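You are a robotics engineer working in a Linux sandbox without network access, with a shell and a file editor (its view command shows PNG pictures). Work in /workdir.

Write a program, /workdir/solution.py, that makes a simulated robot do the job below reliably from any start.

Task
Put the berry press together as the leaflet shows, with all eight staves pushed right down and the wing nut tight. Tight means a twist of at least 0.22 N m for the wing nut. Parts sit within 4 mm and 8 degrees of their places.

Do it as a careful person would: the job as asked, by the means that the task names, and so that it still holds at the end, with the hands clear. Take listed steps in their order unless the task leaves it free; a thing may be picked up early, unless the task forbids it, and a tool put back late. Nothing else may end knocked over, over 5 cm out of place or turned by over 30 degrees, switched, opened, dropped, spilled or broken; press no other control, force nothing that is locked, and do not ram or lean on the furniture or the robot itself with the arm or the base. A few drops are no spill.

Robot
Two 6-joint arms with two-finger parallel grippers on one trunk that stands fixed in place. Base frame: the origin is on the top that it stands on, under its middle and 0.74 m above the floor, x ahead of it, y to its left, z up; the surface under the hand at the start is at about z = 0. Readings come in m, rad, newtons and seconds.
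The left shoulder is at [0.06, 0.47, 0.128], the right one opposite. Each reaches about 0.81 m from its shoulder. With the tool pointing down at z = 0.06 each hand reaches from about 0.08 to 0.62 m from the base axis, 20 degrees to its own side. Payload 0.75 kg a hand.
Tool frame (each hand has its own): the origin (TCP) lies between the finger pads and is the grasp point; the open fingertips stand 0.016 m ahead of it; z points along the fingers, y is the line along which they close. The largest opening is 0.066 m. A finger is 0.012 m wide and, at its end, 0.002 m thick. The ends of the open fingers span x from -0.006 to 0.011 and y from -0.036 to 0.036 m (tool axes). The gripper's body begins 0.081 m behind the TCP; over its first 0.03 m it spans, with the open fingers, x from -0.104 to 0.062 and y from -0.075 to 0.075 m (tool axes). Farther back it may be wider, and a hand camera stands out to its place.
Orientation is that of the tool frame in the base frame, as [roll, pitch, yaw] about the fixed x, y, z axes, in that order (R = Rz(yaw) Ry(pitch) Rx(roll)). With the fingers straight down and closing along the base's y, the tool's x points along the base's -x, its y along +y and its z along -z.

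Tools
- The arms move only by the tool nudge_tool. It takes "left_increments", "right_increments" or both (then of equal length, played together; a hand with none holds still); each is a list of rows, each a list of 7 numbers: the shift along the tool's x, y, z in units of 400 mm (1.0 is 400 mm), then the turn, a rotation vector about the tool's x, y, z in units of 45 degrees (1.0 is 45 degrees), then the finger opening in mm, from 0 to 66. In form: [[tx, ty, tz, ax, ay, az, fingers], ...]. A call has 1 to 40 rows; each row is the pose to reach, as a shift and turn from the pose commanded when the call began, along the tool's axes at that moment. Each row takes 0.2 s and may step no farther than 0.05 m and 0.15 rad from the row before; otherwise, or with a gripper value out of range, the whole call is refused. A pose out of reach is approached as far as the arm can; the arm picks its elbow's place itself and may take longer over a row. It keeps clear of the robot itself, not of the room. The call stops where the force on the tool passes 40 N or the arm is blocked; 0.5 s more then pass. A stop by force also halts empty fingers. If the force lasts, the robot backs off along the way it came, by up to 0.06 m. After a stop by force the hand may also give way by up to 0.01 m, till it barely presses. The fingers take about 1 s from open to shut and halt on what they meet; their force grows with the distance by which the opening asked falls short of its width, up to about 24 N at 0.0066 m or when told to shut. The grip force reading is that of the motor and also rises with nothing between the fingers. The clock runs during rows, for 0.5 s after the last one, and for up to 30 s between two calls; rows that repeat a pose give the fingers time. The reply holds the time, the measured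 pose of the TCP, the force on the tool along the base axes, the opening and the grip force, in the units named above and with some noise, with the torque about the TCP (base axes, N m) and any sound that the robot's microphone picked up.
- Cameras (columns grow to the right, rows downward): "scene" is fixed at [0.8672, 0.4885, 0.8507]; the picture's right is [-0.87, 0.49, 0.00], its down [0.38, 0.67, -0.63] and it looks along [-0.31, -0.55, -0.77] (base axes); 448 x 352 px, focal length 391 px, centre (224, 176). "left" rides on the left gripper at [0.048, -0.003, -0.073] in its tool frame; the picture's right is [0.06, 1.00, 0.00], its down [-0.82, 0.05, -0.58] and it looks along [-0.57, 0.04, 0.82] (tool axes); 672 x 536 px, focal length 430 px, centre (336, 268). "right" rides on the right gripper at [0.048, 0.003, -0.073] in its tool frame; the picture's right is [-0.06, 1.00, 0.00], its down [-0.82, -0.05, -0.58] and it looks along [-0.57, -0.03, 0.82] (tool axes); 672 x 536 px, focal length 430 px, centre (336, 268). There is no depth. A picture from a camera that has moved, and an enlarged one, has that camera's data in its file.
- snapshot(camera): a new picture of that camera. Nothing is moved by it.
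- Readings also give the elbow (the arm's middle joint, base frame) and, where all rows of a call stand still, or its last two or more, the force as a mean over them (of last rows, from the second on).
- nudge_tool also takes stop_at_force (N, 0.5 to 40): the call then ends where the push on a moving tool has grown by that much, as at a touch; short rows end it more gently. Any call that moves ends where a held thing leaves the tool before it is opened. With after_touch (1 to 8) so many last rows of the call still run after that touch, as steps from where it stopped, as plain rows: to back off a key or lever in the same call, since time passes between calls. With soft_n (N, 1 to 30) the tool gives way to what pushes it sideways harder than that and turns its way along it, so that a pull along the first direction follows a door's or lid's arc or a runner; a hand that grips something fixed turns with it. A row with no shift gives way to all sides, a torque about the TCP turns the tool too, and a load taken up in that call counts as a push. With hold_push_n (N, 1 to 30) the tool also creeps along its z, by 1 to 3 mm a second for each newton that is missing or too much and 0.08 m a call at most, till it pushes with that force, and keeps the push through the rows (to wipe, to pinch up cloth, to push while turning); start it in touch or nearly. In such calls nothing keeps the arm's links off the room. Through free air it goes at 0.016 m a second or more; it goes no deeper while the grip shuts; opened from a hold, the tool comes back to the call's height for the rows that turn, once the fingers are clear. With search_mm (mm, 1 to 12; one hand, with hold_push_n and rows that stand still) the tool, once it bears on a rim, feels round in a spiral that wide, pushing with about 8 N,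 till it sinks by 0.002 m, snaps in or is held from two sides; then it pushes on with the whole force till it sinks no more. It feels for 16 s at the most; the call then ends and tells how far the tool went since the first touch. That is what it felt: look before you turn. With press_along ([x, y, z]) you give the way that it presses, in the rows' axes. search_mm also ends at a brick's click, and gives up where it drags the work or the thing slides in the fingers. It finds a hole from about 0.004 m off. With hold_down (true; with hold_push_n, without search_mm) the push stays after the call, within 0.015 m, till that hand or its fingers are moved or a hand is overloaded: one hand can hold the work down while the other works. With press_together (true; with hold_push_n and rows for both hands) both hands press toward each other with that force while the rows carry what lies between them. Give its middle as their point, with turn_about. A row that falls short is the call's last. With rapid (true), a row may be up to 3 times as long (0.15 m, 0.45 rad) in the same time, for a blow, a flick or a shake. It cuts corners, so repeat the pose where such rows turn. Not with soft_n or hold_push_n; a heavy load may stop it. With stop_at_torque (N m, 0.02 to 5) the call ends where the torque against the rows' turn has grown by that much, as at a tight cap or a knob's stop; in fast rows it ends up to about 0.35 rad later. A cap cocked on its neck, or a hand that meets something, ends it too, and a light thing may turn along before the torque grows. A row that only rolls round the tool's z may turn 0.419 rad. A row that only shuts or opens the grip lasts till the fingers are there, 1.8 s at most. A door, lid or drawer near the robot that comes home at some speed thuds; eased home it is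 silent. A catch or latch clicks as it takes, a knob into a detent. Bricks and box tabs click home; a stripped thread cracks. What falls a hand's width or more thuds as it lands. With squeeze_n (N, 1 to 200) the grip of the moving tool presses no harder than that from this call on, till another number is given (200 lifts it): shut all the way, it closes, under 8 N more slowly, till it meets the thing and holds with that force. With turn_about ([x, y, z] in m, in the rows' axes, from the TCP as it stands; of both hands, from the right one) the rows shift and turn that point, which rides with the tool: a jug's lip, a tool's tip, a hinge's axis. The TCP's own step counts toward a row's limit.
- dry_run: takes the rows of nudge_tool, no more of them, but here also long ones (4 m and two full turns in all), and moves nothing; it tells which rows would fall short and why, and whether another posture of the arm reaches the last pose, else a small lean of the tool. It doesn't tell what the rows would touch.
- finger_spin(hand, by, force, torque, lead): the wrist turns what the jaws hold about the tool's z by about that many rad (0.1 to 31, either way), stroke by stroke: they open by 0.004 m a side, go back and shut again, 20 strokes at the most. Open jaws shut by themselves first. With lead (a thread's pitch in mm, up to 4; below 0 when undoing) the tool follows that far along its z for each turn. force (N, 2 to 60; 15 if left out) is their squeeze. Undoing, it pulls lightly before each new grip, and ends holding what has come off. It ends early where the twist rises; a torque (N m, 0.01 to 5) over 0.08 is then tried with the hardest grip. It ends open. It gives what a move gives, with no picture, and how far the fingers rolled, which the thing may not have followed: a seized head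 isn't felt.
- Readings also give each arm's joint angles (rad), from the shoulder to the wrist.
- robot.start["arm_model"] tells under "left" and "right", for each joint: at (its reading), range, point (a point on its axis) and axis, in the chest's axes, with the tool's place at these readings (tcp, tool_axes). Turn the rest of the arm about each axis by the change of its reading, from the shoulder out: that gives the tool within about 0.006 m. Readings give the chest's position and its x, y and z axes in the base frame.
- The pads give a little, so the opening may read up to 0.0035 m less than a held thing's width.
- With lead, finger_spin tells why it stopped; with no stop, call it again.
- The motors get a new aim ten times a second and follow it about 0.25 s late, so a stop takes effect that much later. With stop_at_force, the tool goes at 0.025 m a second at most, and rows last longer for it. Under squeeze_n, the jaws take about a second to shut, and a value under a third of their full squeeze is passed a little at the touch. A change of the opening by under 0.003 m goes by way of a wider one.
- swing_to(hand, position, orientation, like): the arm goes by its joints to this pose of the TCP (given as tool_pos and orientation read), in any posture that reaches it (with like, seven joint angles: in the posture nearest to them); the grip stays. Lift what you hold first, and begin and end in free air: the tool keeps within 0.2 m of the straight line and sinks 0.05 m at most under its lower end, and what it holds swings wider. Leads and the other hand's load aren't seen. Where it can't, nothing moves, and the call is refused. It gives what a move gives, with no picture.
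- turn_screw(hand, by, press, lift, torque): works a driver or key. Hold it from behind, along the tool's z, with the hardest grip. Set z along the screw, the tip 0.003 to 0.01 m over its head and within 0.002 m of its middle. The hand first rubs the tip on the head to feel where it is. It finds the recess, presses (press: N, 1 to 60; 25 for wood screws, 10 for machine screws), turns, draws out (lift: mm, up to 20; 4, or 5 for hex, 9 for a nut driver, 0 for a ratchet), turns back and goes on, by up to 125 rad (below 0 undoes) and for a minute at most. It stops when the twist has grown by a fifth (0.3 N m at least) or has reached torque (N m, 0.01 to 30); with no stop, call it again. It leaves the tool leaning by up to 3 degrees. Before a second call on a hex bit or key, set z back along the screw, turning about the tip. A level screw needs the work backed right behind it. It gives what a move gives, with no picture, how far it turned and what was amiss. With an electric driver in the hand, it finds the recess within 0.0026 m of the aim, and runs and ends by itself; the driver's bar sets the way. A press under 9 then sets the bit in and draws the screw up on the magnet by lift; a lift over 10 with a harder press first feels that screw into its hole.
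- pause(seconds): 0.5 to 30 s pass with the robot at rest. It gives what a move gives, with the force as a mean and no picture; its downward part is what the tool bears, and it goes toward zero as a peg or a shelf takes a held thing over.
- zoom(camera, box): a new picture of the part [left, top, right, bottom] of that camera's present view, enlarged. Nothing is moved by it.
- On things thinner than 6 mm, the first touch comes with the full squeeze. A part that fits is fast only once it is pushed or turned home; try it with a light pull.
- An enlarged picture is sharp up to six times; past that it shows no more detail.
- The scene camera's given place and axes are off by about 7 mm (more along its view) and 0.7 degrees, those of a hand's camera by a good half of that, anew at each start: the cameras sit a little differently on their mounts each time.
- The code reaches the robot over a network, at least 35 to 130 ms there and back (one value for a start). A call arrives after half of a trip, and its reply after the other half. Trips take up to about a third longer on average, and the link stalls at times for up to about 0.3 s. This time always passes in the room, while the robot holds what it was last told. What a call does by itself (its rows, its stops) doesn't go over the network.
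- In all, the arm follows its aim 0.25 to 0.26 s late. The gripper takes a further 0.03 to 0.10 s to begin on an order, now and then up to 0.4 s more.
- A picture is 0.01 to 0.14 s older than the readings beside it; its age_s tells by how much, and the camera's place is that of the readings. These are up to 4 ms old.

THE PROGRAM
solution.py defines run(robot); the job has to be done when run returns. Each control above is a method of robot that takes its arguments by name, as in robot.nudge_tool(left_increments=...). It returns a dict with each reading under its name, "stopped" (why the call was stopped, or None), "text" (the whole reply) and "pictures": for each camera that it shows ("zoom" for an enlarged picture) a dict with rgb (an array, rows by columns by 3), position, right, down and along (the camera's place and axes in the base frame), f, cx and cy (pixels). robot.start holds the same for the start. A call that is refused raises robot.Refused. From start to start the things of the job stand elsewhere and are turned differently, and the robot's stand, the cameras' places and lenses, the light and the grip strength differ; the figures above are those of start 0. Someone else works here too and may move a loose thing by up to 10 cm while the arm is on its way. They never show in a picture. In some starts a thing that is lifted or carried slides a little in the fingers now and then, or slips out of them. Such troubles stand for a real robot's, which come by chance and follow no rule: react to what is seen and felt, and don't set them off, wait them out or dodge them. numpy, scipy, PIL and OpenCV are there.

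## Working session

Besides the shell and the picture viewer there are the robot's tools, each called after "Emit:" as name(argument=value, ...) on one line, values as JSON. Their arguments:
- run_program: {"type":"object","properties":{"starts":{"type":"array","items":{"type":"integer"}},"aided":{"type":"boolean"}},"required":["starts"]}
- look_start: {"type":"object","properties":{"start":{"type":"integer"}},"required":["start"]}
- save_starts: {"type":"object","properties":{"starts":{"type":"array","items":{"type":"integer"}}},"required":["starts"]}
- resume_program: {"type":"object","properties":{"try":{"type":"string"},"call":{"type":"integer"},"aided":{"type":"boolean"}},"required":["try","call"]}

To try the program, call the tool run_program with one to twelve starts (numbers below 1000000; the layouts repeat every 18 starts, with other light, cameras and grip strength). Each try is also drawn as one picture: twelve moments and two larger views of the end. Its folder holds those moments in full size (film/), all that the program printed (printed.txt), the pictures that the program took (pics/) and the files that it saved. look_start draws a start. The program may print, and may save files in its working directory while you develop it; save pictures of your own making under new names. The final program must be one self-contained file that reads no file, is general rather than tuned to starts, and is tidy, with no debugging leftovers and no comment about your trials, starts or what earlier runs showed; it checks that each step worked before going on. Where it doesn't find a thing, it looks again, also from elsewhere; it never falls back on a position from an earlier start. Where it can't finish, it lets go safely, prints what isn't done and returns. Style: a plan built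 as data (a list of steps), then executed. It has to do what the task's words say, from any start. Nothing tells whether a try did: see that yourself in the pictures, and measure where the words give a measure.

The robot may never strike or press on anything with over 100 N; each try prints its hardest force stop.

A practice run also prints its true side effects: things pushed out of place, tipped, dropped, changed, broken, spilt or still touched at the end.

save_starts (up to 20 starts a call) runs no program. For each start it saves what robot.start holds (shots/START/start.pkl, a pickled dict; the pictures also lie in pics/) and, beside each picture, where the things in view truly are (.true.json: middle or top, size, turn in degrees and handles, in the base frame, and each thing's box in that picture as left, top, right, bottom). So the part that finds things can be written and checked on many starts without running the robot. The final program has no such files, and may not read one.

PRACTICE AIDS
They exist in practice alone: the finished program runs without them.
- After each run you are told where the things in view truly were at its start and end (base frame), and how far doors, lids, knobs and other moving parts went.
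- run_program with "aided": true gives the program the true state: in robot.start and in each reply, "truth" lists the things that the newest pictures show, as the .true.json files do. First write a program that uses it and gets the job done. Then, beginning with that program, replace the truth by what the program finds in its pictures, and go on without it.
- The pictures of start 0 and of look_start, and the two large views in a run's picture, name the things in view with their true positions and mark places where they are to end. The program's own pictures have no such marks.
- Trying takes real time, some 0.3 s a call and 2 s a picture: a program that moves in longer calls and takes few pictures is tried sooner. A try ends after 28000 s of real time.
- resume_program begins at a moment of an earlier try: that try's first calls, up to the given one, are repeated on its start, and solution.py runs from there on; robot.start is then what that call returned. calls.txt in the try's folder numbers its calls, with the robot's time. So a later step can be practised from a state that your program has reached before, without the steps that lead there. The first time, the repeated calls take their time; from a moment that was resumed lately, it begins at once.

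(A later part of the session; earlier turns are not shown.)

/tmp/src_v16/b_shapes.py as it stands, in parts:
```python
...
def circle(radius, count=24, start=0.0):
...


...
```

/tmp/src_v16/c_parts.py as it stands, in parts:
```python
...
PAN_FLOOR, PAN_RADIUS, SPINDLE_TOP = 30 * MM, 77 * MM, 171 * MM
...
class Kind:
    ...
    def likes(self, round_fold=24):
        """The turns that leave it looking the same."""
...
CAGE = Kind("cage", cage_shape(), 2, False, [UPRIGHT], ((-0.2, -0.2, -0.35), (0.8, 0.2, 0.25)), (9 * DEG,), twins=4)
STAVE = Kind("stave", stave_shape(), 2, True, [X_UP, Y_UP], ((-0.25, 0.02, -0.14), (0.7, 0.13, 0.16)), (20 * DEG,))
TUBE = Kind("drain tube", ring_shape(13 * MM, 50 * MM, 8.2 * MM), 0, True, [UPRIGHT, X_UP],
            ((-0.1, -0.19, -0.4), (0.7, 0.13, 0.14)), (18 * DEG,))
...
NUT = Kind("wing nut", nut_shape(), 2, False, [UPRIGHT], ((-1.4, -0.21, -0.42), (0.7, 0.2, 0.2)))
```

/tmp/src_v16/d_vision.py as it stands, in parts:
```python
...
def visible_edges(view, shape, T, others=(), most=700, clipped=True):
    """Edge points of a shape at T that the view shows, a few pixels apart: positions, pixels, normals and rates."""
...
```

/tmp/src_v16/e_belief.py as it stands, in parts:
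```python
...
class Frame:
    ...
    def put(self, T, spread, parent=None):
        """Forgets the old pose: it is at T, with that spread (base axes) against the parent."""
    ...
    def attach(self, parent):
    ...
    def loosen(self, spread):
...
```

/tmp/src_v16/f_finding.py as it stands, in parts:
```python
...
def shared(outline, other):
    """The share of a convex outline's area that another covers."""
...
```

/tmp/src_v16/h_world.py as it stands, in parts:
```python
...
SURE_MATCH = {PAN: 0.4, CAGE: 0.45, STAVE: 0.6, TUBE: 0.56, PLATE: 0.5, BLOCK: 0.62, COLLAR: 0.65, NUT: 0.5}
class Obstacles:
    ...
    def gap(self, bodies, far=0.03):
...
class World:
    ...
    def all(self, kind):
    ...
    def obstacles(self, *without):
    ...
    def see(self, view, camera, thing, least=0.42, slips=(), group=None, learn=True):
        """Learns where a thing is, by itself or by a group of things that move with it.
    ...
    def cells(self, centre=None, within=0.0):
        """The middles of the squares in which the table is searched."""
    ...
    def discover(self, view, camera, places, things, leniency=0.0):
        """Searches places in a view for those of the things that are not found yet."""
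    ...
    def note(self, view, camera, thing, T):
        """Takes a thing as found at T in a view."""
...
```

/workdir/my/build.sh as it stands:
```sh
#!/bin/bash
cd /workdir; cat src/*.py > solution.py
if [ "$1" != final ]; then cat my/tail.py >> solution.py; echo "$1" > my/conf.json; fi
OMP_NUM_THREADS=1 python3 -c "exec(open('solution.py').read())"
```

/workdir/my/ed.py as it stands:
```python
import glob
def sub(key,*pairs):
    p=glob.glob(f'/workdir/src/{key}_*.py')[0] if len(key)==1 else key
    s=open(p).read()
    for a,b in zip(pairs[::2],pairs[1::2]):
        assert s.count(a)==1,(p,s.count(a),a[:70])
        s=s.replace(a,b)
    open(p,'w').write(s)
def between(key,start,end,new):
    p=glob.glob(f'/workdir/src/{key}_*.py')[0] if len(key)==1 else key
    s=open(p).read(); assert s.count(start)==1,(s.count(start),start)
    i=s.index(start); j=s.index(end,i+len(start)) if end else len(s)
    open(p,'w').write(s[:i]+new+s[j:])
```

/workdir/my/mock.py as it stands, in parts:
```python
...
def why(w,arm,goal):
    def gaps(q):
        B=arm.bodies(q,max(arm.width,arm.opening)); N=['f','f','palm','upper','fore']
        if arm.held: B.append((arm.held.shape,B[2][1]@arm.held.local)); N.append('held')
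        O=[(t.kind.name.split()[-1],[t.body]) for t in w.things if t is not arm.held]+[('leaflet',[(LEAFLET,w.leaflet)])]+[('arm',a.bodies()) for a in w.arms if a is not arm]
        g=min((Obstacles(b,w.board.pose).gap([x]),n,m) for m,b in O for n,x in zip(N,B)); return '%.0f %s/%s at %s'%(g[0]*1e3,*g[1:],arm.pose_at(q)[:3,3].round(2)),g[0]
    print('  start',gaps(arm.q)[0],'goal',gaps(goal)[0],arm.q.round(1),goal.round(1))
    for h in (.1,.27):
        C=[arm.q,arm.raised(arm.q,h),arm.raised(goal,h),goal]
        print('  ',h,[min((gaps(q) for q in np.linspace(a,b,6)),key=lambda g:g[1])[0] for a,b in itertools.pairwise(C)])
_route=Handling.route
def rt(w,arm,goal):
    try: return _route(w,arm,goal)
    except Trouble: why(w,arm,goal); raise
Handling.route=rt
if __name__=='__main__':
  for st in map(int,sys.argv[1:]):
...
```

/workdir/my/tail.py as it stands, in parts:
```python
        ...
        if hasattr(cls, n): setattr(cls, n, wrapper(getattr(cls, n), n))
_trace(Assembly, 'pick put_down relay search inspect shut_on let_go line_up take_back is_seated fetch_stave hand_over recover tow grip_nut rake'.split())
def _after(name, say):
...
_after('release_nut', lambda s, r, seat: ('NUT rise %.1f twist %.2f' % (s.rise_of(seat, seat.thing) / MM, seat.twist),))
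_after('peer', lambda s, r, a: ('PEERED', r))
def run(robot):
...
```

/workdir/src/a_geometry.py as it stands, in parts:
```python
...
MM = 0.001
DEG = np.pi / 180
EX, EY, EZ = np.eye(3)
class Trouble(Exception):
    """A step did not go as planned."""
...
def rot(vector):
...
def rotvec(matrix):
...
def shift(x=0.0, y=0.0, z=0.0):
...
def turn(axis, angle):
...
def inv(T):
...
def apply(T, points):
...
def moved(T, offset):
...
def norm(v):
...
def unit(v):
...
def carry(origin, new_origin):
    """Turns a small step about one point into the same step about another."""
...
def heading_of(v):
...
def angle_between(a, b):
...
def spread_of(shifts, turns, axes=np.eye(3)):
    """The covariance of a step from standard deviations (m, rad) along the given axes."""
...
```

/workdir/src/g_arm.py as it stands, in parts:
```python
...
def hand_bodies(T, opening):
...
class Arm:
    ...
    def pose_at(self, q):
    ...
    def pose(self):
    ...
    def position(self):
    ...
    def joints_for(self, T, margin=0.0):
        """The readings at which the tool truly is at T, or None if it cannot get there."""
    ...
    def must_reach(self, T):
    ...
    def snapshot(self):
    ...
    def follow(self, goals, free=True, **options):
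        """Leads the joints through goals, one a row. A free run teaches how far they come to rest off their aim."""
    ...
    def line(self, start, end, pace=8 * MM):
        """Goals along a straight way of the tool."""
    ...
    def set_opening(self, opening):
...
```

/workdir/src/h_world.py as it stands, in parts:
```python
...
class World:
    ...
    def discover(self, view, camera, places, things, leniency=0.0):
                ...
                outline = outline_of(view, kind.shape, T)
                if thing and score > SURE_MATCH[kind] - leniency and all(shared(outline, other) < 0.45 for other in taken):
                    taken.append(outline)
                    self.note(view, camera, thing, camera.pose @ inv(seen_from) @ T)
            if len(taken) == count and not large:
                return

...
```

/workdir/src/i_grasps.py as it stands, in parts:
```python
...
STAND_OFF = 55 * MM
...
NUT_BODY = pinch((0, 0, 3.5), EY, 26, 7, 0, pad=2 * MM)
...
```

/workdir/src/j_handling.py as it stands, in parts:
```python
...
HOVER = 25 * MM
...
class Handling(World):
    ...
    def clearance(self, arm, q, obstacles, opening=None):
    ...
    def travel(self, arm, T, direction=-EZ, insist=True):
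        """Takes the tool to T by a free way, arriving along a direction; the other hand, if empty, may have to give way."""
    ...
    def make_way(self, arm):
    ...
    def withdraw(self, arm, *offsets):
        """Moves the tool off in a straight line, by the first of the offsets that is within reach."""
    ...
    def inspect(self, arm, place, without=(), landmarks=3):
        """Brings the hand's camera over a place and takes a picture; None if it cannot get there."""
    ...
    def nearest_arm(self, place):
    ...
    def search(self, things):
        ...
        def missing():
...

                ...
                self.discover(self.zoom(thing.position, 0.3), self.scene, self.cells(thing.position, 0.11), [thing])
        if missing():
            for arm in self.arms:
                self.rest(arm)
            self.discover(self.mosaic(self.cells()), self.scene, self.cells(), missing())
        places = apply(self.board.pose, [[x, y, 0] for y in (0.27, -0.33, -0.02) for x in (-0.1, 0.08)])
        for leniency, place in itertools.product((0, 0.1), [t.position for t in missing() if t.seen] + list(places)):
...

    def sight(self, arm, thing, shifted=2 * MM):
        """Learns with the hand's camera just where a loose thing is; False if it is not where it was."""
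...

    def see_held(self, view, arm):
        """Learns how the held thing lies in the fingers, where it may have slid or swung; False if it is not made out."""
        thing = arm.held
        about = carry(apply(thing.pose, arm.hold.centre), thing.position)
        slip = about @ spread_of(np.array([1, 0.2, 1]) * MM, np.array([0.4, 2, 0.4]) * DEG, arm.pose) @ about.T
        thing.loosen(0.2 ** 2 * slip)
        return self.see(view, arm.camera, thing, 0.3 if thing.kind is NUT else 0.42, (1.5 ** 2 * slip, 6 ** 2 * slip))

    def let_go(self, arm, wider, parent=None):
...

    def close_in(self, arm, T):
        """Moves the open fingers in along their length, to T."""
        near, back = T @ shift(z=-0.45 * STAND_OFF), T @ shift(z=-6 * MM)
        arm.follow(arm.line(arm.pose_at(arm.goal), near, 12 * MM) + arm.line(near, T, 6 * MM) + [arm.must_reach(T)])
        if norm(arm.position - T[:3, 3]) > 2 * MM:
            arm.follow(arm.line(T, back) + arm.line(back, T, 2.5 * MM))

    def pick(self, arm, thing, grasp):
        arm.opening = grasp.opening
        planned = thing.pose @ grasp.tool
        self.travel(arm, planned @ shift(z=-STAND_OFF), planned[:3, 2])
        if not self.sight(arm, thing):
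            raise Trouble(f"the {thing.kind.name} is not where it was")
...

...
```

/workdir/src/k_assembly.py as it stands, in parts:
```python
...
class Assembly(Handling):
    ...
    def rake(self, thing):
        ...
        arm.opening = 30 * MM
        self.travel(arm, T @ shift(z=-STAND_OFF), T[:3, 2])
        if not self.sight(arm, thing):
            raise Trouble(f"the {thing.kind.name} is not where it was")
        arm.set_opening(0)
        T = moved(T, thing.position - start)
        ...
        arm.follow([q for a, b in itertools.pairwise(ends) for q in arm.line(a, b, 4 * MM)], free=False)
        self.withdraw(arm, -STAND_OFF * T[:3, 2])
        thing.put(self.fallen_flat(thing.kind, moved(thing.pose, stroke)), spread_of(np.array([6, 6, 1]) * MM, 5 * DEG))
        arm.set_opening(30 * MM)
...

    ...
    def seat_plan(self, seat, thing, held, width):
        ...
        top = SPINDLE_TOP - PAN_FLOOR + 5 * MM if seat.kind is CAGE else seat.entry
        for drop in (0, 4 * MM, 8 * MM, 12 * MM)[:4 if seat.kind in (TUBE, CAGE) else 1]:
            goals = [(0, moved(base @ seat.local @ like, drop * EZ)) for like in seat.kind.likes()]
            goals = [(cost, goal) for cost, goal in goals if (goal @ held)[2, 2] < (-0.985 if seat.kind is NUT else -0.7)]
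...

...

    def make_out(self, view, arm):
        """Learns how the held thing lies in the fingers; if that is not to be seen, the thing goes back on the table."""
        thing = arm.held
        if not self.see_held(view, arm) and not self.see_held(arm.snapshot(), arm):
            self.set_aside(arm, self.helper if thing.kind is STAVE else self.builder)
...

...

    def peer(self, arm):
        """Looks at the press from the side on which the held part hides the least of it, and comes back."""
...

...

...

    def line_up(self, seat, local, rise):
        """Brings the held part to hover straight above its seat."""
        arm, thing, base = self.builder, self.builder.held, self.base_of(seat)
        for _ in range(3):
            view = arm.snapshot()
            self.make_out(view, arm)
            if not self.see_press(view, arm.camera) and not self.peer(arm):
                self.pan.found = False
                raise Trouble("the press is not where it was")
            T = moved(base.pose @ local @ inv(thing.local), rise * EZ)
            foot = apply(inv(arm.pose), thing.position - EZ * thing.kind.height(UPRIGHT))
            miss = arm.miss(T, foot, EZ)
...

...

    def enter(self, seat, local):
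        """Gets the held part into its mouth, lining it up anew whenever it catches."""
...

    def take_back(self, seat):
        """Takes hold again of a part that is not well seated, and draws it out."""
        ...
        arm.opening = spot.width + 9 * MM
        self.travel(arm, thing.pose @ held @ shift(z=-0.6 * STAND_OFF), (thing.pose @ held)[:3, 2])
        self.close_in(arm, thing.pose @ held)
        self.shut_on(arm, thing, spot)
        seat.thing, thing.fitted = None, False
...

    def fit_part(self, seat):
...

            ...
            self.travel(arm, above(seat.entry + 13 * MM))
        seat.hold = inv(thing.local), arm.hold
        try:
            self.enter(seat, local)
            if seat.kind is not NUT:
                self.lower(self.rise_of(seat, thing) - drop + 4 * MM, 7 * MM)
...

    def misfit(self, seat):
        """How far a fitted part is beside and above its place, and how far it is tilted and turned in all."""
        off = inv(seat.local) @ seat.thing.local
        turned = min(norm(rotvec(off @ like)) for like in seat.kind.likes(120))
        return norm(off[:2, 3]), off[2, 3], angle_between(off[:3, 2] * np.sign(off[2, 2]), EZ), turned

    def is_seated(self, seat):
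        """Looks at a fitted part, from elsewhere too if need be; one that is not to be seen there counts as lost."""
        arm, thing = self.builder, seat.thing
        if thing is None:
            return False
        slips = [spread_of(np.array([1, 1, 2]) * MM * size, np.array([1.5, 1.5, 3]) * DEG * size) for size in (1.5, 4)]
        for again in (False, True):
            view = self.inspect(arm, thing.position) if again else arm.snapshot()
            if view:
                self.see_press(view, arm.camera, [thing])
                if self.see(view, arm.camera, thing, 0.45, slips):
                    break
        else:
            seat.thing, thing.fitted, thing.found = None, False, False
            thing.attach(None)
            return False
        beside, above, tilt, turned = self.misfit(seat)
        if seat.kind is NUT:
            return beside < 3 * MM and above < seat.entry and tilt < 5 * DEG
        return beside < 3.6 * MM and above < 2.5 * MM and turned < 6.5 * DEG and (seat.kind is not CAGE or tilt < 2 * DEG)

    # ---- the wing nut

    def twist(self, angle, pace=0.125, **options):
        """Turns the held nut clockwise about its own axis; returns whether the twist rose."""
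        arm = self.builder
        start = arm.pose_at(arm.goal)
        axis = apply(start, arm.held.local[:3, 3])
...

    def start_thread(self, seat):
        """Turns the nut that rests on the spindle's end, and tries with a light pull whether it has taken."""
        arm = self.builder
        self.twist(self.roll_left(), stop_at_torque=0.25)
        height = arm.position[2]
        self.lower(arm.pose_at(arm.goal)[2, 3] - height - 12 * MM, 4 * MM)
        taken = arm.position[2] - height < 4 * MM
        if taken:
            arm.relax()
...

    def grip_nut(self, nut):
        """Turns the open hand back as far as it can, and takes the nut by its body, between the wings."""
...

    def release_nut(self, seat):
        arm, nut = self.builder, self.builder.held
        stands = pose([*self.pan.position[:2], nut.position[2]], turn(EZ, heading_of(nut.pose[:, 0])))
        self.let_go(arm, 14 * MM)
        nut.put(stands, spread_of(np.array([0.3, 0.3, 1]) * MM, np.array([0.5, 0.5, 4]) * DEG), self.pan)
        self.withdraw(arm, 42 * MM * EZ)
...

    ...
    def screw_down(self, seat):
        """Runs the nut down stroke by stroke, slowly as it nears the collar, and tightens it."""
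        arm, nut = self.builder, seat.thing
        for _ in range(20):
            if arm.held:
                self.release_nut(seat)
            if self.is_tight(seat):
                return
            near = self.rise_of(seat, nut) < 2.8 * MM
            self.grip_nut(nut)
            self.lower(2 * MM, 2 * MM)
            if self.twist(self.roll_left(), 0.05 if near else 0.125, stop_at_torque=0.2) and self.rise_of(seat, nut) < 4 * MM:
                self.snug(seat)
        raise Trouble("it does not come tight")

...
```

```bash
cd /workdir && python3 - <<'E'
import sys; sys.path.insert(0,'my')
from ed import *
between('j','    def close_in(self, arm, T):','    def pick(','''    def close_in(self, arm, T):
        """Moves the open fingers in along their length, to T."""
        near, back, trim = T @ shift(z=-0.45 * STAND_OFF), T @ shift(z=-6 * MM), arm.trim.copy()
        arm.follow(arm.line(arm.pose_at(arm.goal), near, 12 * MM) + arm.line(near, T, 6 * MM) + [arm.must_reach(T)])
        if (T[:3, 3] - arm.position) @ T[:3, 2] > 7.5 * MM:
            arm.trim = trim
            self.withdraw(arm, -STAND_OFF * T[:3, 2])
            raise Trouble(f"the {arm.name} fingers met something on their way in")
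        if norm(arm.position - T[:3, 3]) > 2 * MM:
            arm.follow(arm.line(T, back) + arm.line(back, T, 2.5 * MM))

''')
between('j','        places = apply(self.board.pose, [[x, y, 0] for y in (0.27','        if missing():\n            raise','''        grid = apply(self.board.pose, [[x, y, 0] for y in (0.27, -0.33, -0.02) for x in (-0.1, 0.08)])
        likely = [t.position for t in missing() if t.seen] + [t.position for t in self.all(STAVE)[:1] if t.found and
                                                              not t.fitted and any(m.kind is STAVE for m in missing())]
        offsets = np.array([[0, 0, 0], [0.04, 0.08, 0], [-0.04, -0.08, 0]])
        near = [(0, place + offset) for offset in offsets for place in likely]
        afield = [(leniency, place + offset) for leniency, offset in zip((0, 0, 0.1), offsets) for place in grid]
        for leniency, place in near + afield + [(0.1, place) for place in likely]:
            if not missing():
                return
            arm = self.nearest_arm(place)
            self.make_way(arm)
            view = self.inspect(arm, place * [1, 1, 0])
            if view:
                self.discover(view, arm.camera, self.cells(place, 0.2), missing(), leniency)
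''')
sub('j','''        likely = [t.position for t in missing() if t.seen] + [t.position for t in self.all(STAVE)[:1] if t.found and
                                                              not t.fitted and any(m.kind is STAVE for m in missing())]
''','''        kin = [t.position for t in self.things if t.found and t.parent is None and any(t.kind is m.kind for m in missing())]
        likely = [t.position for t in missing() if t.seen] + ([np.mean(kin, 0)] if kin else [])
''')
sub('j','''    def see_held(self, view, arm):
        """Learns how the held thing lies in the fingers, where it may have slid or swung; False if it is not made out."""
        thing = arm.held
        about = carry(apply(thing.pose, arm.hold.centre), thing.position)
        slip = about @ spread_of(np.array([1, 0.2, 1]) * MM, np.array([0.4, 2, 0.4]) * DEG, arm.pose) @ about.T
        thing.loosen(0.2 ** 2 * slip)
        return self.see(view, arm.camera, thing, 0.3 if thing.kind is NUT else 0.42, (1.5 ** 2 * slip, 6 ** 2 * slip))
''','''    def see_held(self, view, arm, swing=2 * DEG):
        """Learns how the held thing lies in the fingers, where it may have slid or swung; False if it is not made out."""
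        thing = arm.held
        about = carry(apply(thing.pose, arm.hold.centre), thing.position)

        def slip(size, angle):
            return size ** 2 * about @ spread_of(np.array([1, 0.2, 1]) * MM, np.array([0.2, 1, 0.2]) * angle, arm.pose) @ about.T

        thing.loosen(slip(0.2, swing))
        return self.see(view, arm.camera, thing, 0.3 if thing.kind is NUT else 0.42, (slip(1.5, swing), slip(6, 2 * DEG)))
''')
sub('h','''                if thing and score > SURE_MATCH[kind] - leniency and all(shared(outline, other) < 0.45 for other in taken):
                    taken.append(outline)
                    self.note(view, camera, thing, camera.pose @ inv(seen_from) @ T)
''','''                T = camera.pose @ inv(seen_from) @ T
                wedged = kind is STAVE and self.obstacles(*self.arms).gap([(kind.shape, T)]) < 4 * MM
                if (thing and score > SURE_MATCH[kind] + (0.05 if wedged else -leniency)
                        and all(shared(outline, other) < 0.45 for other in taken)):
                    taken.append(outline)
                    self.note(view, camera, thing, T)
''')
# raking
sub('k','''        self.travel(arm, T @ shift(z=-STAND_OFF), T[:3, 2])
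        if not self.sight(arm, thing):
            raise Trouble(f"the {thing.kind.name} is not where it was")
        arm.set_opening(0)''','''        vantages = [moved(T, HOVER * EZ) @ shift(z=-back) for back in (0.04, 0.02, 0)]
        self.travel(arm, next(vantage for vantage in vantages if arm.joints_for(vantage, 0.02) is not None))
        if not self.sight(arm, thing):
            raise Trouble(f"the {thing.kind.name} is not where it was")
        arm.set_opening(0)''',
'''        self.withdraw(arm, -STAND_OFF * T[:3, 2])
        thing.put(self.fallen_flat''','''        self.withdraw(arm, -0.04 * T[:3, 2], -0.02 * T[:3, 2], 5 * MM * EZ)
        thing.put(self.fallen_flat''',
'''        for drop in (0, 4 * MM, 8 * MM, 12 * MM)[:4 if seat.kind in (TUBE, CAGE) else 1]:
''','''        for drop in np.array({TUBE: (0, 4, 8, 12), CAGE: (0, 4, 8, 12), NUT: (6,)}.get(seat.kind, (0,))) * MM:
''',
'''    def make_out(self, view, arm):''','''    def make_out(self, view, arm, swing=2 * DEG):''',
'''        if not self.see_held(view, arm) and not''','''        if not self.see_held(view, arm, swing) and not''',
'''            self.make_out(view, arm)
            if not self.see_press''','''            self.make_out(view, arm, (0.5 if seat.kind is STAVE else 2) * DEG)
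            if not self.see_press''')
between('k','    def enter(self, seat, local):','    def take_back(','''    def push_home(self, seat, local, drop, attempt):
        """Lowers the lined-up part into its mouth and on down; False if it catches or jams."""
        thing, is_stave = self.builder.held, seat.kind is STAVE
        self.lower(self.rise_of(seat, thing) - seat.entry + 9 * MM, 3 * MM)
        if seat.kind is NUT:
            return self.start_thread(seat)
        if not self.stir(seat, seat.entry - 4.5 * MM, (3, 4.5, 6, 7.5)[:1 + attempt // 2 if is_stave else 4]):
            return False
        if is_stave:
            self.lower(11 * MM, 5.5 * MM)
            if self.rise_of(seat, thing) > seat.entry - 13 * MM:
                return False
        self.lower(self.rise_of(seat, thing) - drop + 4 * MM, 7 * MM)
        self.stir(seat, drop + 2.5 * MM, (3, 5))
        beside = norm((thing.position - (self.base_of(seat).pose @ local)[:3, 3])[:2])
        return self.rise_of(seat, thing) < drop + 9 * MM and beside < 7 * MM

    def insert(self, seat, local, drop):
        """Gets the held part to its seat; whenever it catches, it is drawn out, looked at afresh and lined up anew."""
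        arm, thing = self.builder, self.builder.held
        for attempt in range(5):
            self.line_up(seat, local, seat.entry + 6 * MM)
            if self.push_home(seat, local, drop, attempt):
                return
            above = moved(self.base_of(seat).pose @ local @ inv(thing.local), (seat.entry + 15 * MM) * EZ)
            self.withdraw(arm, (above[2, 3] - arm.pose_at(arm.goal)[2, 3]) * EZ)
            if seat.kind is STAVE:
                self.look_aside(arm)
                self.travel(arm, moved(self.base_of(seat).pose @ local @ inv(thing.local), (seat.entry + 13 * MM) * EZ))
        raise Trouble(f"the {thing.kind.name} does not go in")

    def look_aside(self, arm):
        """Looks at the held part away from the cage, whose edges may pass for its own."""
        outward = unit((arm.held.position - self.pan.position) * [1, 1, 0])
        self.withdraw(arm, 20 * MM * EZ, 10 * MM * EZ)
        self.withdraw(arm, *(50 * MM * rot(angle * EZ) @ outward for angle in (0, 1, -1, 2, -2)))
        self.make_out(arm.snapshot(), arm, 3 * DEG)

''')
between('k','''            self.enter(seat, local)
''','''            seat.hold = inv(thing.local), arm.hold
            self.let_go''','''            self.insert(seat, local, drop)
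''')
sub('k','''        slips = [spread_of(np.array([1, 1, 2]) * MM * size, np.array([1.5, 1.5, 3]) * DEG * size) for size in (1.5, 4)]
''','''        slips = [spread_of(np.array([1, 1, 2]) * MM * size, np.array([1.5, 1.5, 3]) * DEG * size) for size in (1.5, 4)]
        slips.append(spread_of(np.array([2 * MM, 2 * MM, seat.entry / 2]), 3 * DEG))
''')
between('k','    def start_thread(self, seat):','    def grip_nut(','''    def start_thread(self, seat):
        """Gives the nut its first turn on the spindle's end; returns whether it has sunk over it."""
        arm = self.builder
        self.twist(self.roll_left(), stop_at_torque=0.25)
        self.see_held(arm.snapshot(), arm)
        return self.rise_of(seat, arm.held) < seat.entry - 3 * MM

''')
sub('k','''        arm, nut = self.builder, self.builder.held
        stands = pose([*self.pan.position[:2], nut.position[2]], turn(EZ, heading_of(nut.pose[:, 0])))
        self.let_go(arm, 14 * MM)
''','''        arm, nut = self.builder, seat.thing
        stands = pose([*self.pan.position[:2], nut.position[2]], turn(EZ, heading_of(nut.pose[:, 0])))
        arm.held = None
        arm.set_opening(NUT_BODY.width + 14 * MM)
''','''        for _ in range(20):
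            if arm.held:
                self.release_nut(seat)
            if self.is_tight(seat):
                return
            near = self.rise_of(seat, nut) < 2.8 * MM
            self.grip_nut(nut)
            self.lower(2 * MM, 2 * MM)
            if self.twist(self.roll_left(), 0.05 if near else 0.125, stop_at_torque=0.2) and self.rise_of(seat, nut) < 4 * MM:
                self.snug(seat)
        raise''','''        if arm.held:
            self.release_nut(seat)
        for _ in range(20):
            if self.is_tight(seat):
                return
            pace = 0.05 if self.rise_of(seat, nut) < 2.8 * MM else 0.125
            self.grip_nut(nut)
            with suppress(Slip):
                self.lower(2 * MM, 2 * MM)
                if self.twist(self.roll_left(), pace, stop_at_torque=0.2) and self.rise_of(seat, nut) < 4 * MM:
                    self.snug(seat)
            self.release_nut(seat)
        raise''')
E
sed -n '/def fit_part/,/def find_press/p' src/k_*.py; cat my/mock.py | head -80
```

```text
    def fit_part(self, seat):
        arm = self.builder
        self.find_press()
        if seat.thing:
            self.take_back(seat)
        if not arm.held:
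            self.fetch_stave() if seat.kind is STAVE else self.fetch(seat)
        thing, base = arm.held, self.base_of(seat)
        plan = self.seat_plan(seat, thing, inv(thing.local), arm.hold.width)
        if plan is None:
            self.set_aside(arm, self.helper if seat.kind is STAVE else arm)
            raise Trouble(f"the {thing.kind.name} cannot be fitted as it is held")
        local, drop = plan

        def above(rise):
            return moved(base.pose @ local @ inv(thing.local), rise * EZ)

        if seat.kind is NUT:
            local = local @ turn(EZ, ROLL_END - arm.side * arm.must_reach(above(0))[5])
        if seat.kind is CAGE and norm((thing.position - base.position)[:2]) > 15 * MM:
            self.travel(arm, above(SPINDLE_TOP - PAN_FLOOR + 12 * MM))
            arm.follow(arm.line(arm.pose_at(arm.goal), above(seat.entry + 20 * MM), 15 * MM))
        elif seat.kind is not CAGE:
            self.travel(arm, above(seat.entry + 13 * MM))
        seat.hold = inv(thing.local), arm.hold
        try:
            self.insert(seat, local, drop)
            seat.hold = inv(thing.local), arm.hold
            self.let_go(arm, 7 * MM if seat.kind is not NUT else 14 * MM, base)
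        except Slip as slip:
            print(f"{slip} above its seat")
        seat.thing, thing.fitted, thing.found = thing, True, True
        if seat.kind is not NUT:
            thing.put(base.pose @ local, spread_of(np.array([1.2, 1.2, 1]) * MM, np.array([1.5, 1.5, 3]) * DEG), base)
        self.withdraw(arm, EZ * max(0.045, SPINDLE_TOP + 0.045 - arm.position[2] if seat.kind is not STAVE else 0))

    def find_press(self):
from vis import *
import traceback
cams=pickle.load(open('cams.pkl','rb'))
NAME={PAN:'press pan',CAGE:'stave cage',STAVE:'oak stave',TUBE:'drain tube',PLATE:'pressing plate',BLOCK:'pressing block',COLLAR:'thrust collar',NUT:'wing nut'}
class Mock:
    class Refused(Exception): pass
    def __init__(s,d): s.start=d; s.calls=0; s.rows=0
def mcall(a,control,**k):
    a.robot.calls+=1; rows=k.get(a.name+'_increments',[]); a.robot.rows+=len(rows)
    a.q=a.goal.copy(); a.width=a.opening if a.opening>0 else (a.hold.width if a.held else a.expect)
    return dict(stopped=None)
Arm.call=mcall
Arm.snapshot=lambda a:None
World.look=lambda *a,**k:None
World.see=lambda *a,**k:True
Assembly.see_press=lambda *a,**k:True
def msearch(w,things):
    for t in things: t.found=True
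Handling.search=msearch
_so=Handling.shut_on
def so(w,arm,thing,spot): arm.expect=spot.width; return _so(w,arm,thing,spot)
Handling.shut_on=so
Assembly.is_seated=lambda *a:True
Assembly.start_thread=lambda *a:True
LOG=[]
_pick=Handling.pick
def pk(w,arm,thing,g):
    if thing.kind is not STAVE or g.cost>.3: LOG.append('%s:%s(t%.0f s%.0f)'%(arm.name[0].upper(),thing.kind.name.split()[-1],angle_between((thing.pose@g.tool)[:3,2],-EZ)/DEG,slant(thing.kind,g.held)/DEG))
    return _pick(w,arm,thing,g)
Handling.pick=pk
_pd=Handling.put_down
def pd(w,arm,goal): LOG.append('->%.2f,%.2f'%tuple(goal[:2,3])); return _pd(w,arm,goal)
Handling.put_down=pd
_rk=Assembly.rake
def rk(w,t):
    p=t.position; _rk(w,t); LOG.append('RAKE %s %s'%(t.kind.name,(t.position-p).round(2)))
Assembly.rake=rk
_ho=Assembly.hand_over
def ho(w):
    t=w.helper.held; r=_ho(w)
    if t.kind is not STAVE: LOG.append('HAND %s %s s%.0f'%(r,t.position.round(2),slant(t.kind,inv(t.local))/DEG))
    return r
Assembly.hand_over=ho
def make(st):
    d=pickle.load(open(f'/workdir/shots/{st}/start.pkl','rb')); job=Assembly(Mock(d)); F=cams[st][1]; T=truths(st)
    job.find_board(); b=job.board.pose; board=pose([*apply(F,[.0557,-.2465,0])[:2],0],F)
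    job.leaflet=board@inv(b)@job.leaflet; job.board.put(board,np.zeros((6,6)))
    
    det=pickle.load(open(f'/tmp/det{st}.pkl','rb'))
    for kind in KIT:
        for thing,t in zip(job.all(kind),T[NAME[kind]]):
            c=np.array(t['centre'])
            if kind is PAN: P=pan_pose(t)
            elif kind is STAVE: P=pose([*c[:2],.0195],board@X_UP)
            else:
                m=[m for m in det if m[1]==kind.name and norm(m[2][:3,3]-c)<.025]
                R=max(m,key=lambda m:m[0])[2] if m else np.eye(4) if kind is not PLATE else turn(EX,.26)
                P=pose(c-R[:3,:3]@kind.shape.middle,R)
            thing.put(P,spread_of(1*MM,2*DEG)); thing.found=thing.seen=True; job.ground(thing)
    for a in job.arms: a.expect=.0118
    return job
def why(w,arm,goal):
    def gaps(q):
        B=arm.bodies(q,max(arm.width,arm.opening)); N=['f','f','palm','upper','fore']
        if arm.held: B.append((arm.held.shape,B[2][1]@arm.held.local)); N.append('held')
        O=[(t.kind.name.split()[-1],[t.body]) for t in w.things if t is not arm.held]+[('leaflet',[(LEAFLET,w.leaflet)])]+[('arm',a.bodies()) for a in w.arms if a is not arm]
        g=min((Obstacles(b,w.board.pose).gap([x]),n,m) for m,b in O for n,x in zip(N,B)); return '%.0f %s/%s at %s'%(g[0]*1e3,*g[1:],arm.pose_at(q)[:3,3].round(2)),g[0]
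    print('  start',gaps(arm.q)[0],'goal',gaps(goal)[0],arm.q.round(1),goal.round(1))
    for h in (.1,.27):
        C=[arm.q,arm.raised(arm.q,h),arm.raised(goal,h),goal]
        print('  ',h,[min((gaps(q) for q in np.linspace(a,b,6)),key=lambda g:g[1])[0] for a,b in itertools.pairwise(C)])
_route=Handling.route
def rt(w,arm,goal):
    try: return _route(w,arm,goal)
    except Trouble: why(w,arm,goal); raise
Handling.route=rt
if __name__=='__main__':
  for st in map(int,sys.argv[1:]):
    LOG.clear(); t0=time.time(); job=make(st)
    try:
```

```bash
cd /workdir && python3 - <<'E'
import sys; sys.path.insert(0,'my')
from ed import *
between('k','    def peer(self, arm):','    def line_up(','''    def poses_aside(self, arm, distance):
        """Free poses that lie so far beside the tool, and a little above it."""
        obstacles = self.obstacles(arm, arm.held)
        sides = [moved(arm.pose_at(arm.goal), np.r_[offset, 20 * MM]) for offset in circle(distance, 8)]
        return [T for T in sides if arm.joints_for(T, 0.05) is not None and self.clearance(arm, arm.must_reach(T), obstacles) > 10 * MM]

    def peer(self, arm):
        """Looks at the press from the side on which the held part hides the least of it, and comes back."""
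        here, sides, view = arm.pose_at(arm.goal), self.poses_aside(arm, 75 * MM), arm.snapshot()
        marks = [t.body for t in (self.pan, self.cage) if t.fitted or t is self.pan]

        def shown(T):
            view.camera = T @ arm.camera.local
            hand = hand_bodies(T, arm.width) + [(arm.held.shape, T @ arm.held.local)]
            return sum(len(visible_edges(view, *mark, hand + marks)[0]) for mark in marks)

        if not sides:
            return False
        self.travel(arm, max(sides, key=shown))
        if not self.see_press(arm.snapshot(), arm.camera):
            return False
        self.travel(arm, here)
        return True

    def look_aside(self, arm):
        """Looks at the held part away from the cage, whose edges may pass for its own."""
        sides = self.poses_aside(arm, 50 * MM)
        if sides:
            self.travel(arm, max(sides, key=lambda T: norm(T[:3, 3] - self.pan.position)))
            self.make_out(arm.snapshot(), arm, 3 * DEG)

    def above(self, seat, local, rise):
        """The pose of the builder's tool that has the held part so high above its seat."""
        return moved(self.base_of(seat).pose @ local @ inv(self.builder.held.local), rise * EZ)

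''')
between('k','''    def look_aside(self, arm):
        """Looks at the held part away from the cage, whose edges may pass for its own."""
        outward''','    def take_back(','')
sub('k','''        arm, thing, base = self.builder, self.builder.held, self.base_of(seat)
        for _ in range(3):''','''        arm, thing = self.builder, self.builder.held
        for _ in range(3):''','''            T = moved(base.pose @ local @ inv(thing.local), rise * EZ)
            foot''','''            T = self.above(seat, local, rise)
            foot''','''            above = moved(self.base_of(seat).pose @ local @ inv(thing.local), (seat.entry + 15 * MM) * EZ)
            self.withdraw(arm, (above[2, 3] - arm.pose_at(arm.goal)[2, 3]) * EZ)
''','''            self.withdraw(arm, (self.above(seat, local, seat.entry + 15 * MM) - arm.pose_at(arm.goal))[2, 3] * EZ)
''','''self.travel(arm, moved(self.base_of(seat).pose @ local @ inv(thing.local), (seat.entry + 13 * MM) * EZ))''',
'''self.travel(arm, self.above(seat, local, seat.entry + 13 * MM))''',
'''        local, drop = plan

        def above(rise):
            return moved(base.pose @ local @ inv(thing.local), rise * EZ)

''','''        local, drop = plan
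''','arm.must_reach(above(0))[5]','arm.must_reach(self.above(seat, local, seat.entry))[5]',
'above(SPINDLE_TOP - PAN_FLOOR + 12 * MM))','self.above(seat, local, SPINDLE_TOP - PAN_FLOOR + 12 * MM))',
', above(seat.entry + 20 * MM)',', self.above(seat, local, seat.entry + 20 * MM)',
'self.travel(arm, above(seat.entry + 13 * MM))','self.travel(arm, self.above(seat, local, seat.entry + 13 * MM))',
'''        if seat.kind is not NUT:
            thing.put(base.pose @ local, spread_of(np.array([1.2, 1.2, 1]) * MM, np.array([1.5, 1.5, 3]) * DEG), base)
''','''        doubt = spread_of(np.array([1.2, 1.2, 1]) * MM, np.array([1.5, 1.5, 3]) * DEG)
        thing.put(thing.pose if seat.kind is NUT else base.pose @ local, doubt, base)
''','''        self.find_press()
        if seat.thing:
''','''        self.find_press()
        if self.is_seated(seat):
            return
        if seat.thing:
''','''(thing.pose @ held)[:3, 2])
        self.close_in(arm, thing.pose @ held)''','''(thing.pose @ held)[:3, 2])
        self.see(arm.snapshot(), arm.camera, thing)
        self.close_in(arm, thing.pose @ held)''')
between('k','    def misfit(self, seat):','    # ---- the wing nut','''    def misfit(self, seat):
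        """How far a fitted part is beside and above its place, and how far it is tilted and turned in all."""
        off = inv(seat.local) @ seat.thing.local
        turned = min(norm(rotvec(off @ like)) for like in seat.kind.likes(120))
        return norm(off[:2, 3]), off[2, 3], angle_between(off[:3, 2] * np.sign(off[2, 2]), EZ), turned

    def sits_well(self, seat):
        beside, above, tilt, turned = self.misfit(seat)
        if seat.kind is NUT:
            return beside < 3 * MM and above < seat.entry - 2 * MM and tilt < 5 * DEG
        return beside < 3.6 * MM and above < 2.5 * MM and turned < 6.5 * DEG and (seat.kind is not CAGE or tilt < 2 * DEG)

    def is_seated(self, seat):
        """Looks at a fitted part, from elsewhere too if need be; one that is not to be seen there counts as lost."""
        arm, thing, is_there = self.builder, seat.thing, False
        if thing is None:
            return False
        slips = [spread_of(np.array([1, 1, 2]) * MM * size, np.array([1.5, 1.5, 3]) * DEG * size) for size in (1.5, 4)]
        slips.append(spread_of(np.array([2 * MM, 2 * MM, seat.entry / 2]), 3 * DEG))
        for again in (False, True):
            view = self.inspect(arm, thing.position) if again else arm.snapshot()
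            if view:
                self.see_press(view, arm.camera, [thing])
            if view and self.see(view, arm.camera, thing, 0.45, slips):
                is_there = True
                if self.sits_well(seat):
                    return True
        if not is_there:
            seat.thing, thing.fitted, thing.found = None, False, False
            thing.attach(None)
        return False

''')
sub('my/mock.py','Assembly.is_seated=lambda *a:True','Assembly.is_seated=lambda w,s:s.thing is not None','''    try: return _route(w,arm,goal)
    except Trouble: why(w,arm,goal); raise''','''    r=_route(w,arm,goal)
    if r is None: why(w,arm,goal)
    return r''')
sub('my/tail.py',"recover tow grip_nut rake'","recover tow grip_nut rake look_aside'",
"_after('peer',","_after('push_home', lambda s, r, seat, *x: ('PUSH', seat.kind.name, x[2], r, 'rise %.1f' % (s.rise_of(seat, s.builder.held) / MM)))\n_after('peer',")
E
sed -n '/def fit_part/,/def find_press/p' src/k_*.py; my/build.sh '{}'; cd my; sed -n '80,100p' mock.py; cat vis.py | head -8; export OMP_NUM_THREADS=1; (python3 mock.py 6 > m1.txt 2>&1 & python3 mock.py 10 > m2.txt 2>&1; wait); cat m1.txt m2.txt
```

```text
    def fit_part(self, seat):
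        arm = self.builder
        self.find_press()
        if self.is_seated(seat):
            return
        if seat.thing:
            self.take_back(seat)
        if not arm.held:
            self.fetch_stave() if seat.kind is STAVE else self.fetch(seat)
        thing, base = arm.held, self.base_of(seat)
        plan = self.seat_plan(seat, thing, inv(thing.local), arm.hold.width)
        if plan is None:
            self.set_aside(arm, self.helper if seat.kind is STAVE else arm)
            raise Trouble(f"the {thing.kind.name} cannot be fitted as it is held")
        local, drop = plan
        if seat.kind is NUT:
            local = local @ turn(EZ, ROLL_END - arm.side * arm.must_reach(self.above(seat, local, seat.entry))[5])
        if seat.kind is CAGE and norm((thing.position - base.position)[:2]) > 15 * MM:
            self.travel(arm, self.above(seat, local, SPINDLE_TOP - PAN_FLOOR + 12 * MM))
            arm.follow(arm.line(arm.pose_at(arm.goal), self.above(seat, local, seat.entry + 20 * MM), 15 * MM))
        elif seat.kind is not CAGE:
            self.travel(arm, self.above(seat, local, seat.entry + 13 * MM))
        seat.hold = inv(thing.local), arm.hold
        try:
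            self.insert(seat, local, drop)
            seat.hold = inv(thing.local), arm.hold
            self.let_go(arm, 7 * MM if seat.kind is not NUT else 14 * MM, base)
        except Slip as slip:
            print(f"{slip} above its seat")
        seat.thing, thing.fitted, thing.found = thing, True, True
        doubt = spread_of(np.array([1.2, 1.2, 1]) * MM, np.array([1.5, 1.5, 3]) * DEG)
        thing.put(thing.pose if seat.kind is NUT else base.pose @ local, doubt, base)
        self.withdraw(arm, EZ * max(0.045, SPINDLE_TOP + 0.045 - arm.position[2] if seat.kind is not STAVE else 0))

    def find_press(self):
    LOG.clear(); t0=time.time(); job=make(st)
    try:
        for a in job.arms: job.rest(a)
        for step in make_plan()[1:]:
            if 'tight' in step.name or 'hands' in step.name: continue
            for n in range(3):
                try:
                    step.do(job,*step.arguments)
                    if step.arguments or job.pan_is_near(): break
                    LOG.append('towed to %s'%job.pan.position.round(2))
                except Trouble as e:
                    if n==2: raise
                    LOG.append('[%s]'%e)
            if not step.arguments: job.pan_is_near(); LOG.append('SITE %s'%job.site[:2].round(2))
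        LOG.append('OK')
    except Trouble as e: LOG.append('FAIL %s: %s %s'%(step.name,e,[f.name for f in traceback.extract_tb(e.__traceback__)][1:]))
    print(st,'%.0fs %d calls %d rows'%(time.time()-t0,job.robot.calls,job.robot.rows),' '.join(LOG),flush=True)
import glob,pickle,sys,numpy as np,cv2,time
np.set_printoptions(precision=4,suppress=True,linewidth=170)
for f in sorted(glob.glob('/workdir/src/*.py')): exec(compile(open(f).read(),f,'exec'))
sys.path.insert(0,'/workdir/my')
from mont import mont
def overlay(view,things,others=(),scale=2,col=(0,255,0),im=None,crop=True,pad=25):
    if im is None: im=cv2.resize(np.ascontiguousarray(view.rgb[...,::-1]),None,fx=scale,fy=scale,interpolation=cv2.INTER_CUBIC)
    allp=[]
6 172s 300 calls 2993 rows R:cage(t0 s0) ->0.61,-0.54 towed to [ 0.47 -0.21  0.01] SITE [ 0.43 -0.32] R:cage(t0 s0) R:tube(t0 s0) R:plate(t4 s8) R:block(t15 s15) RAKE pressing block [-0.03  0.03  0.  ] RAKE pressing block [-0.06  0.05  0.  ] L:block(t38 s38) HAND True [ 0.38 -0.04  0.12] s67 ->0.46,-0.53 R:block(t0 s0) L:collar(t23 s23) HAND True [ 0.38 -0.08  0.16] s68 ->0.51,-0.51 R:collar(t0 s0) L:nut(t30 s30) HAND True [ 0.38 -0.08  0.16] s56 ->0.39,-0.53 R:nut(t0 s0) OK
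10 124s 260 calls 2395 rows R:cage(t0 s0) ->0.48,-0.54 SITE [ 0.43 -0.26] R:cage(t0 s0) R:tube(t0 s0) R:plate(t0 s0) R:block(t15 s0) R:block(t15 s15) R:collar(t30 s30) L:nut(t15 s15) HAND False [0.57 0.2  0.07] s15 ->0.35,-0.05 L:nut(t15 s15) HAND False [ 0.35 -0.05  0.07] s15 ->0.40,-0.05 L:nut(t30 s30) HAND True [ 0.38 -0.04  0.16] s56 ->0.39,-0.51 R:nut(t0 s0) OK
```

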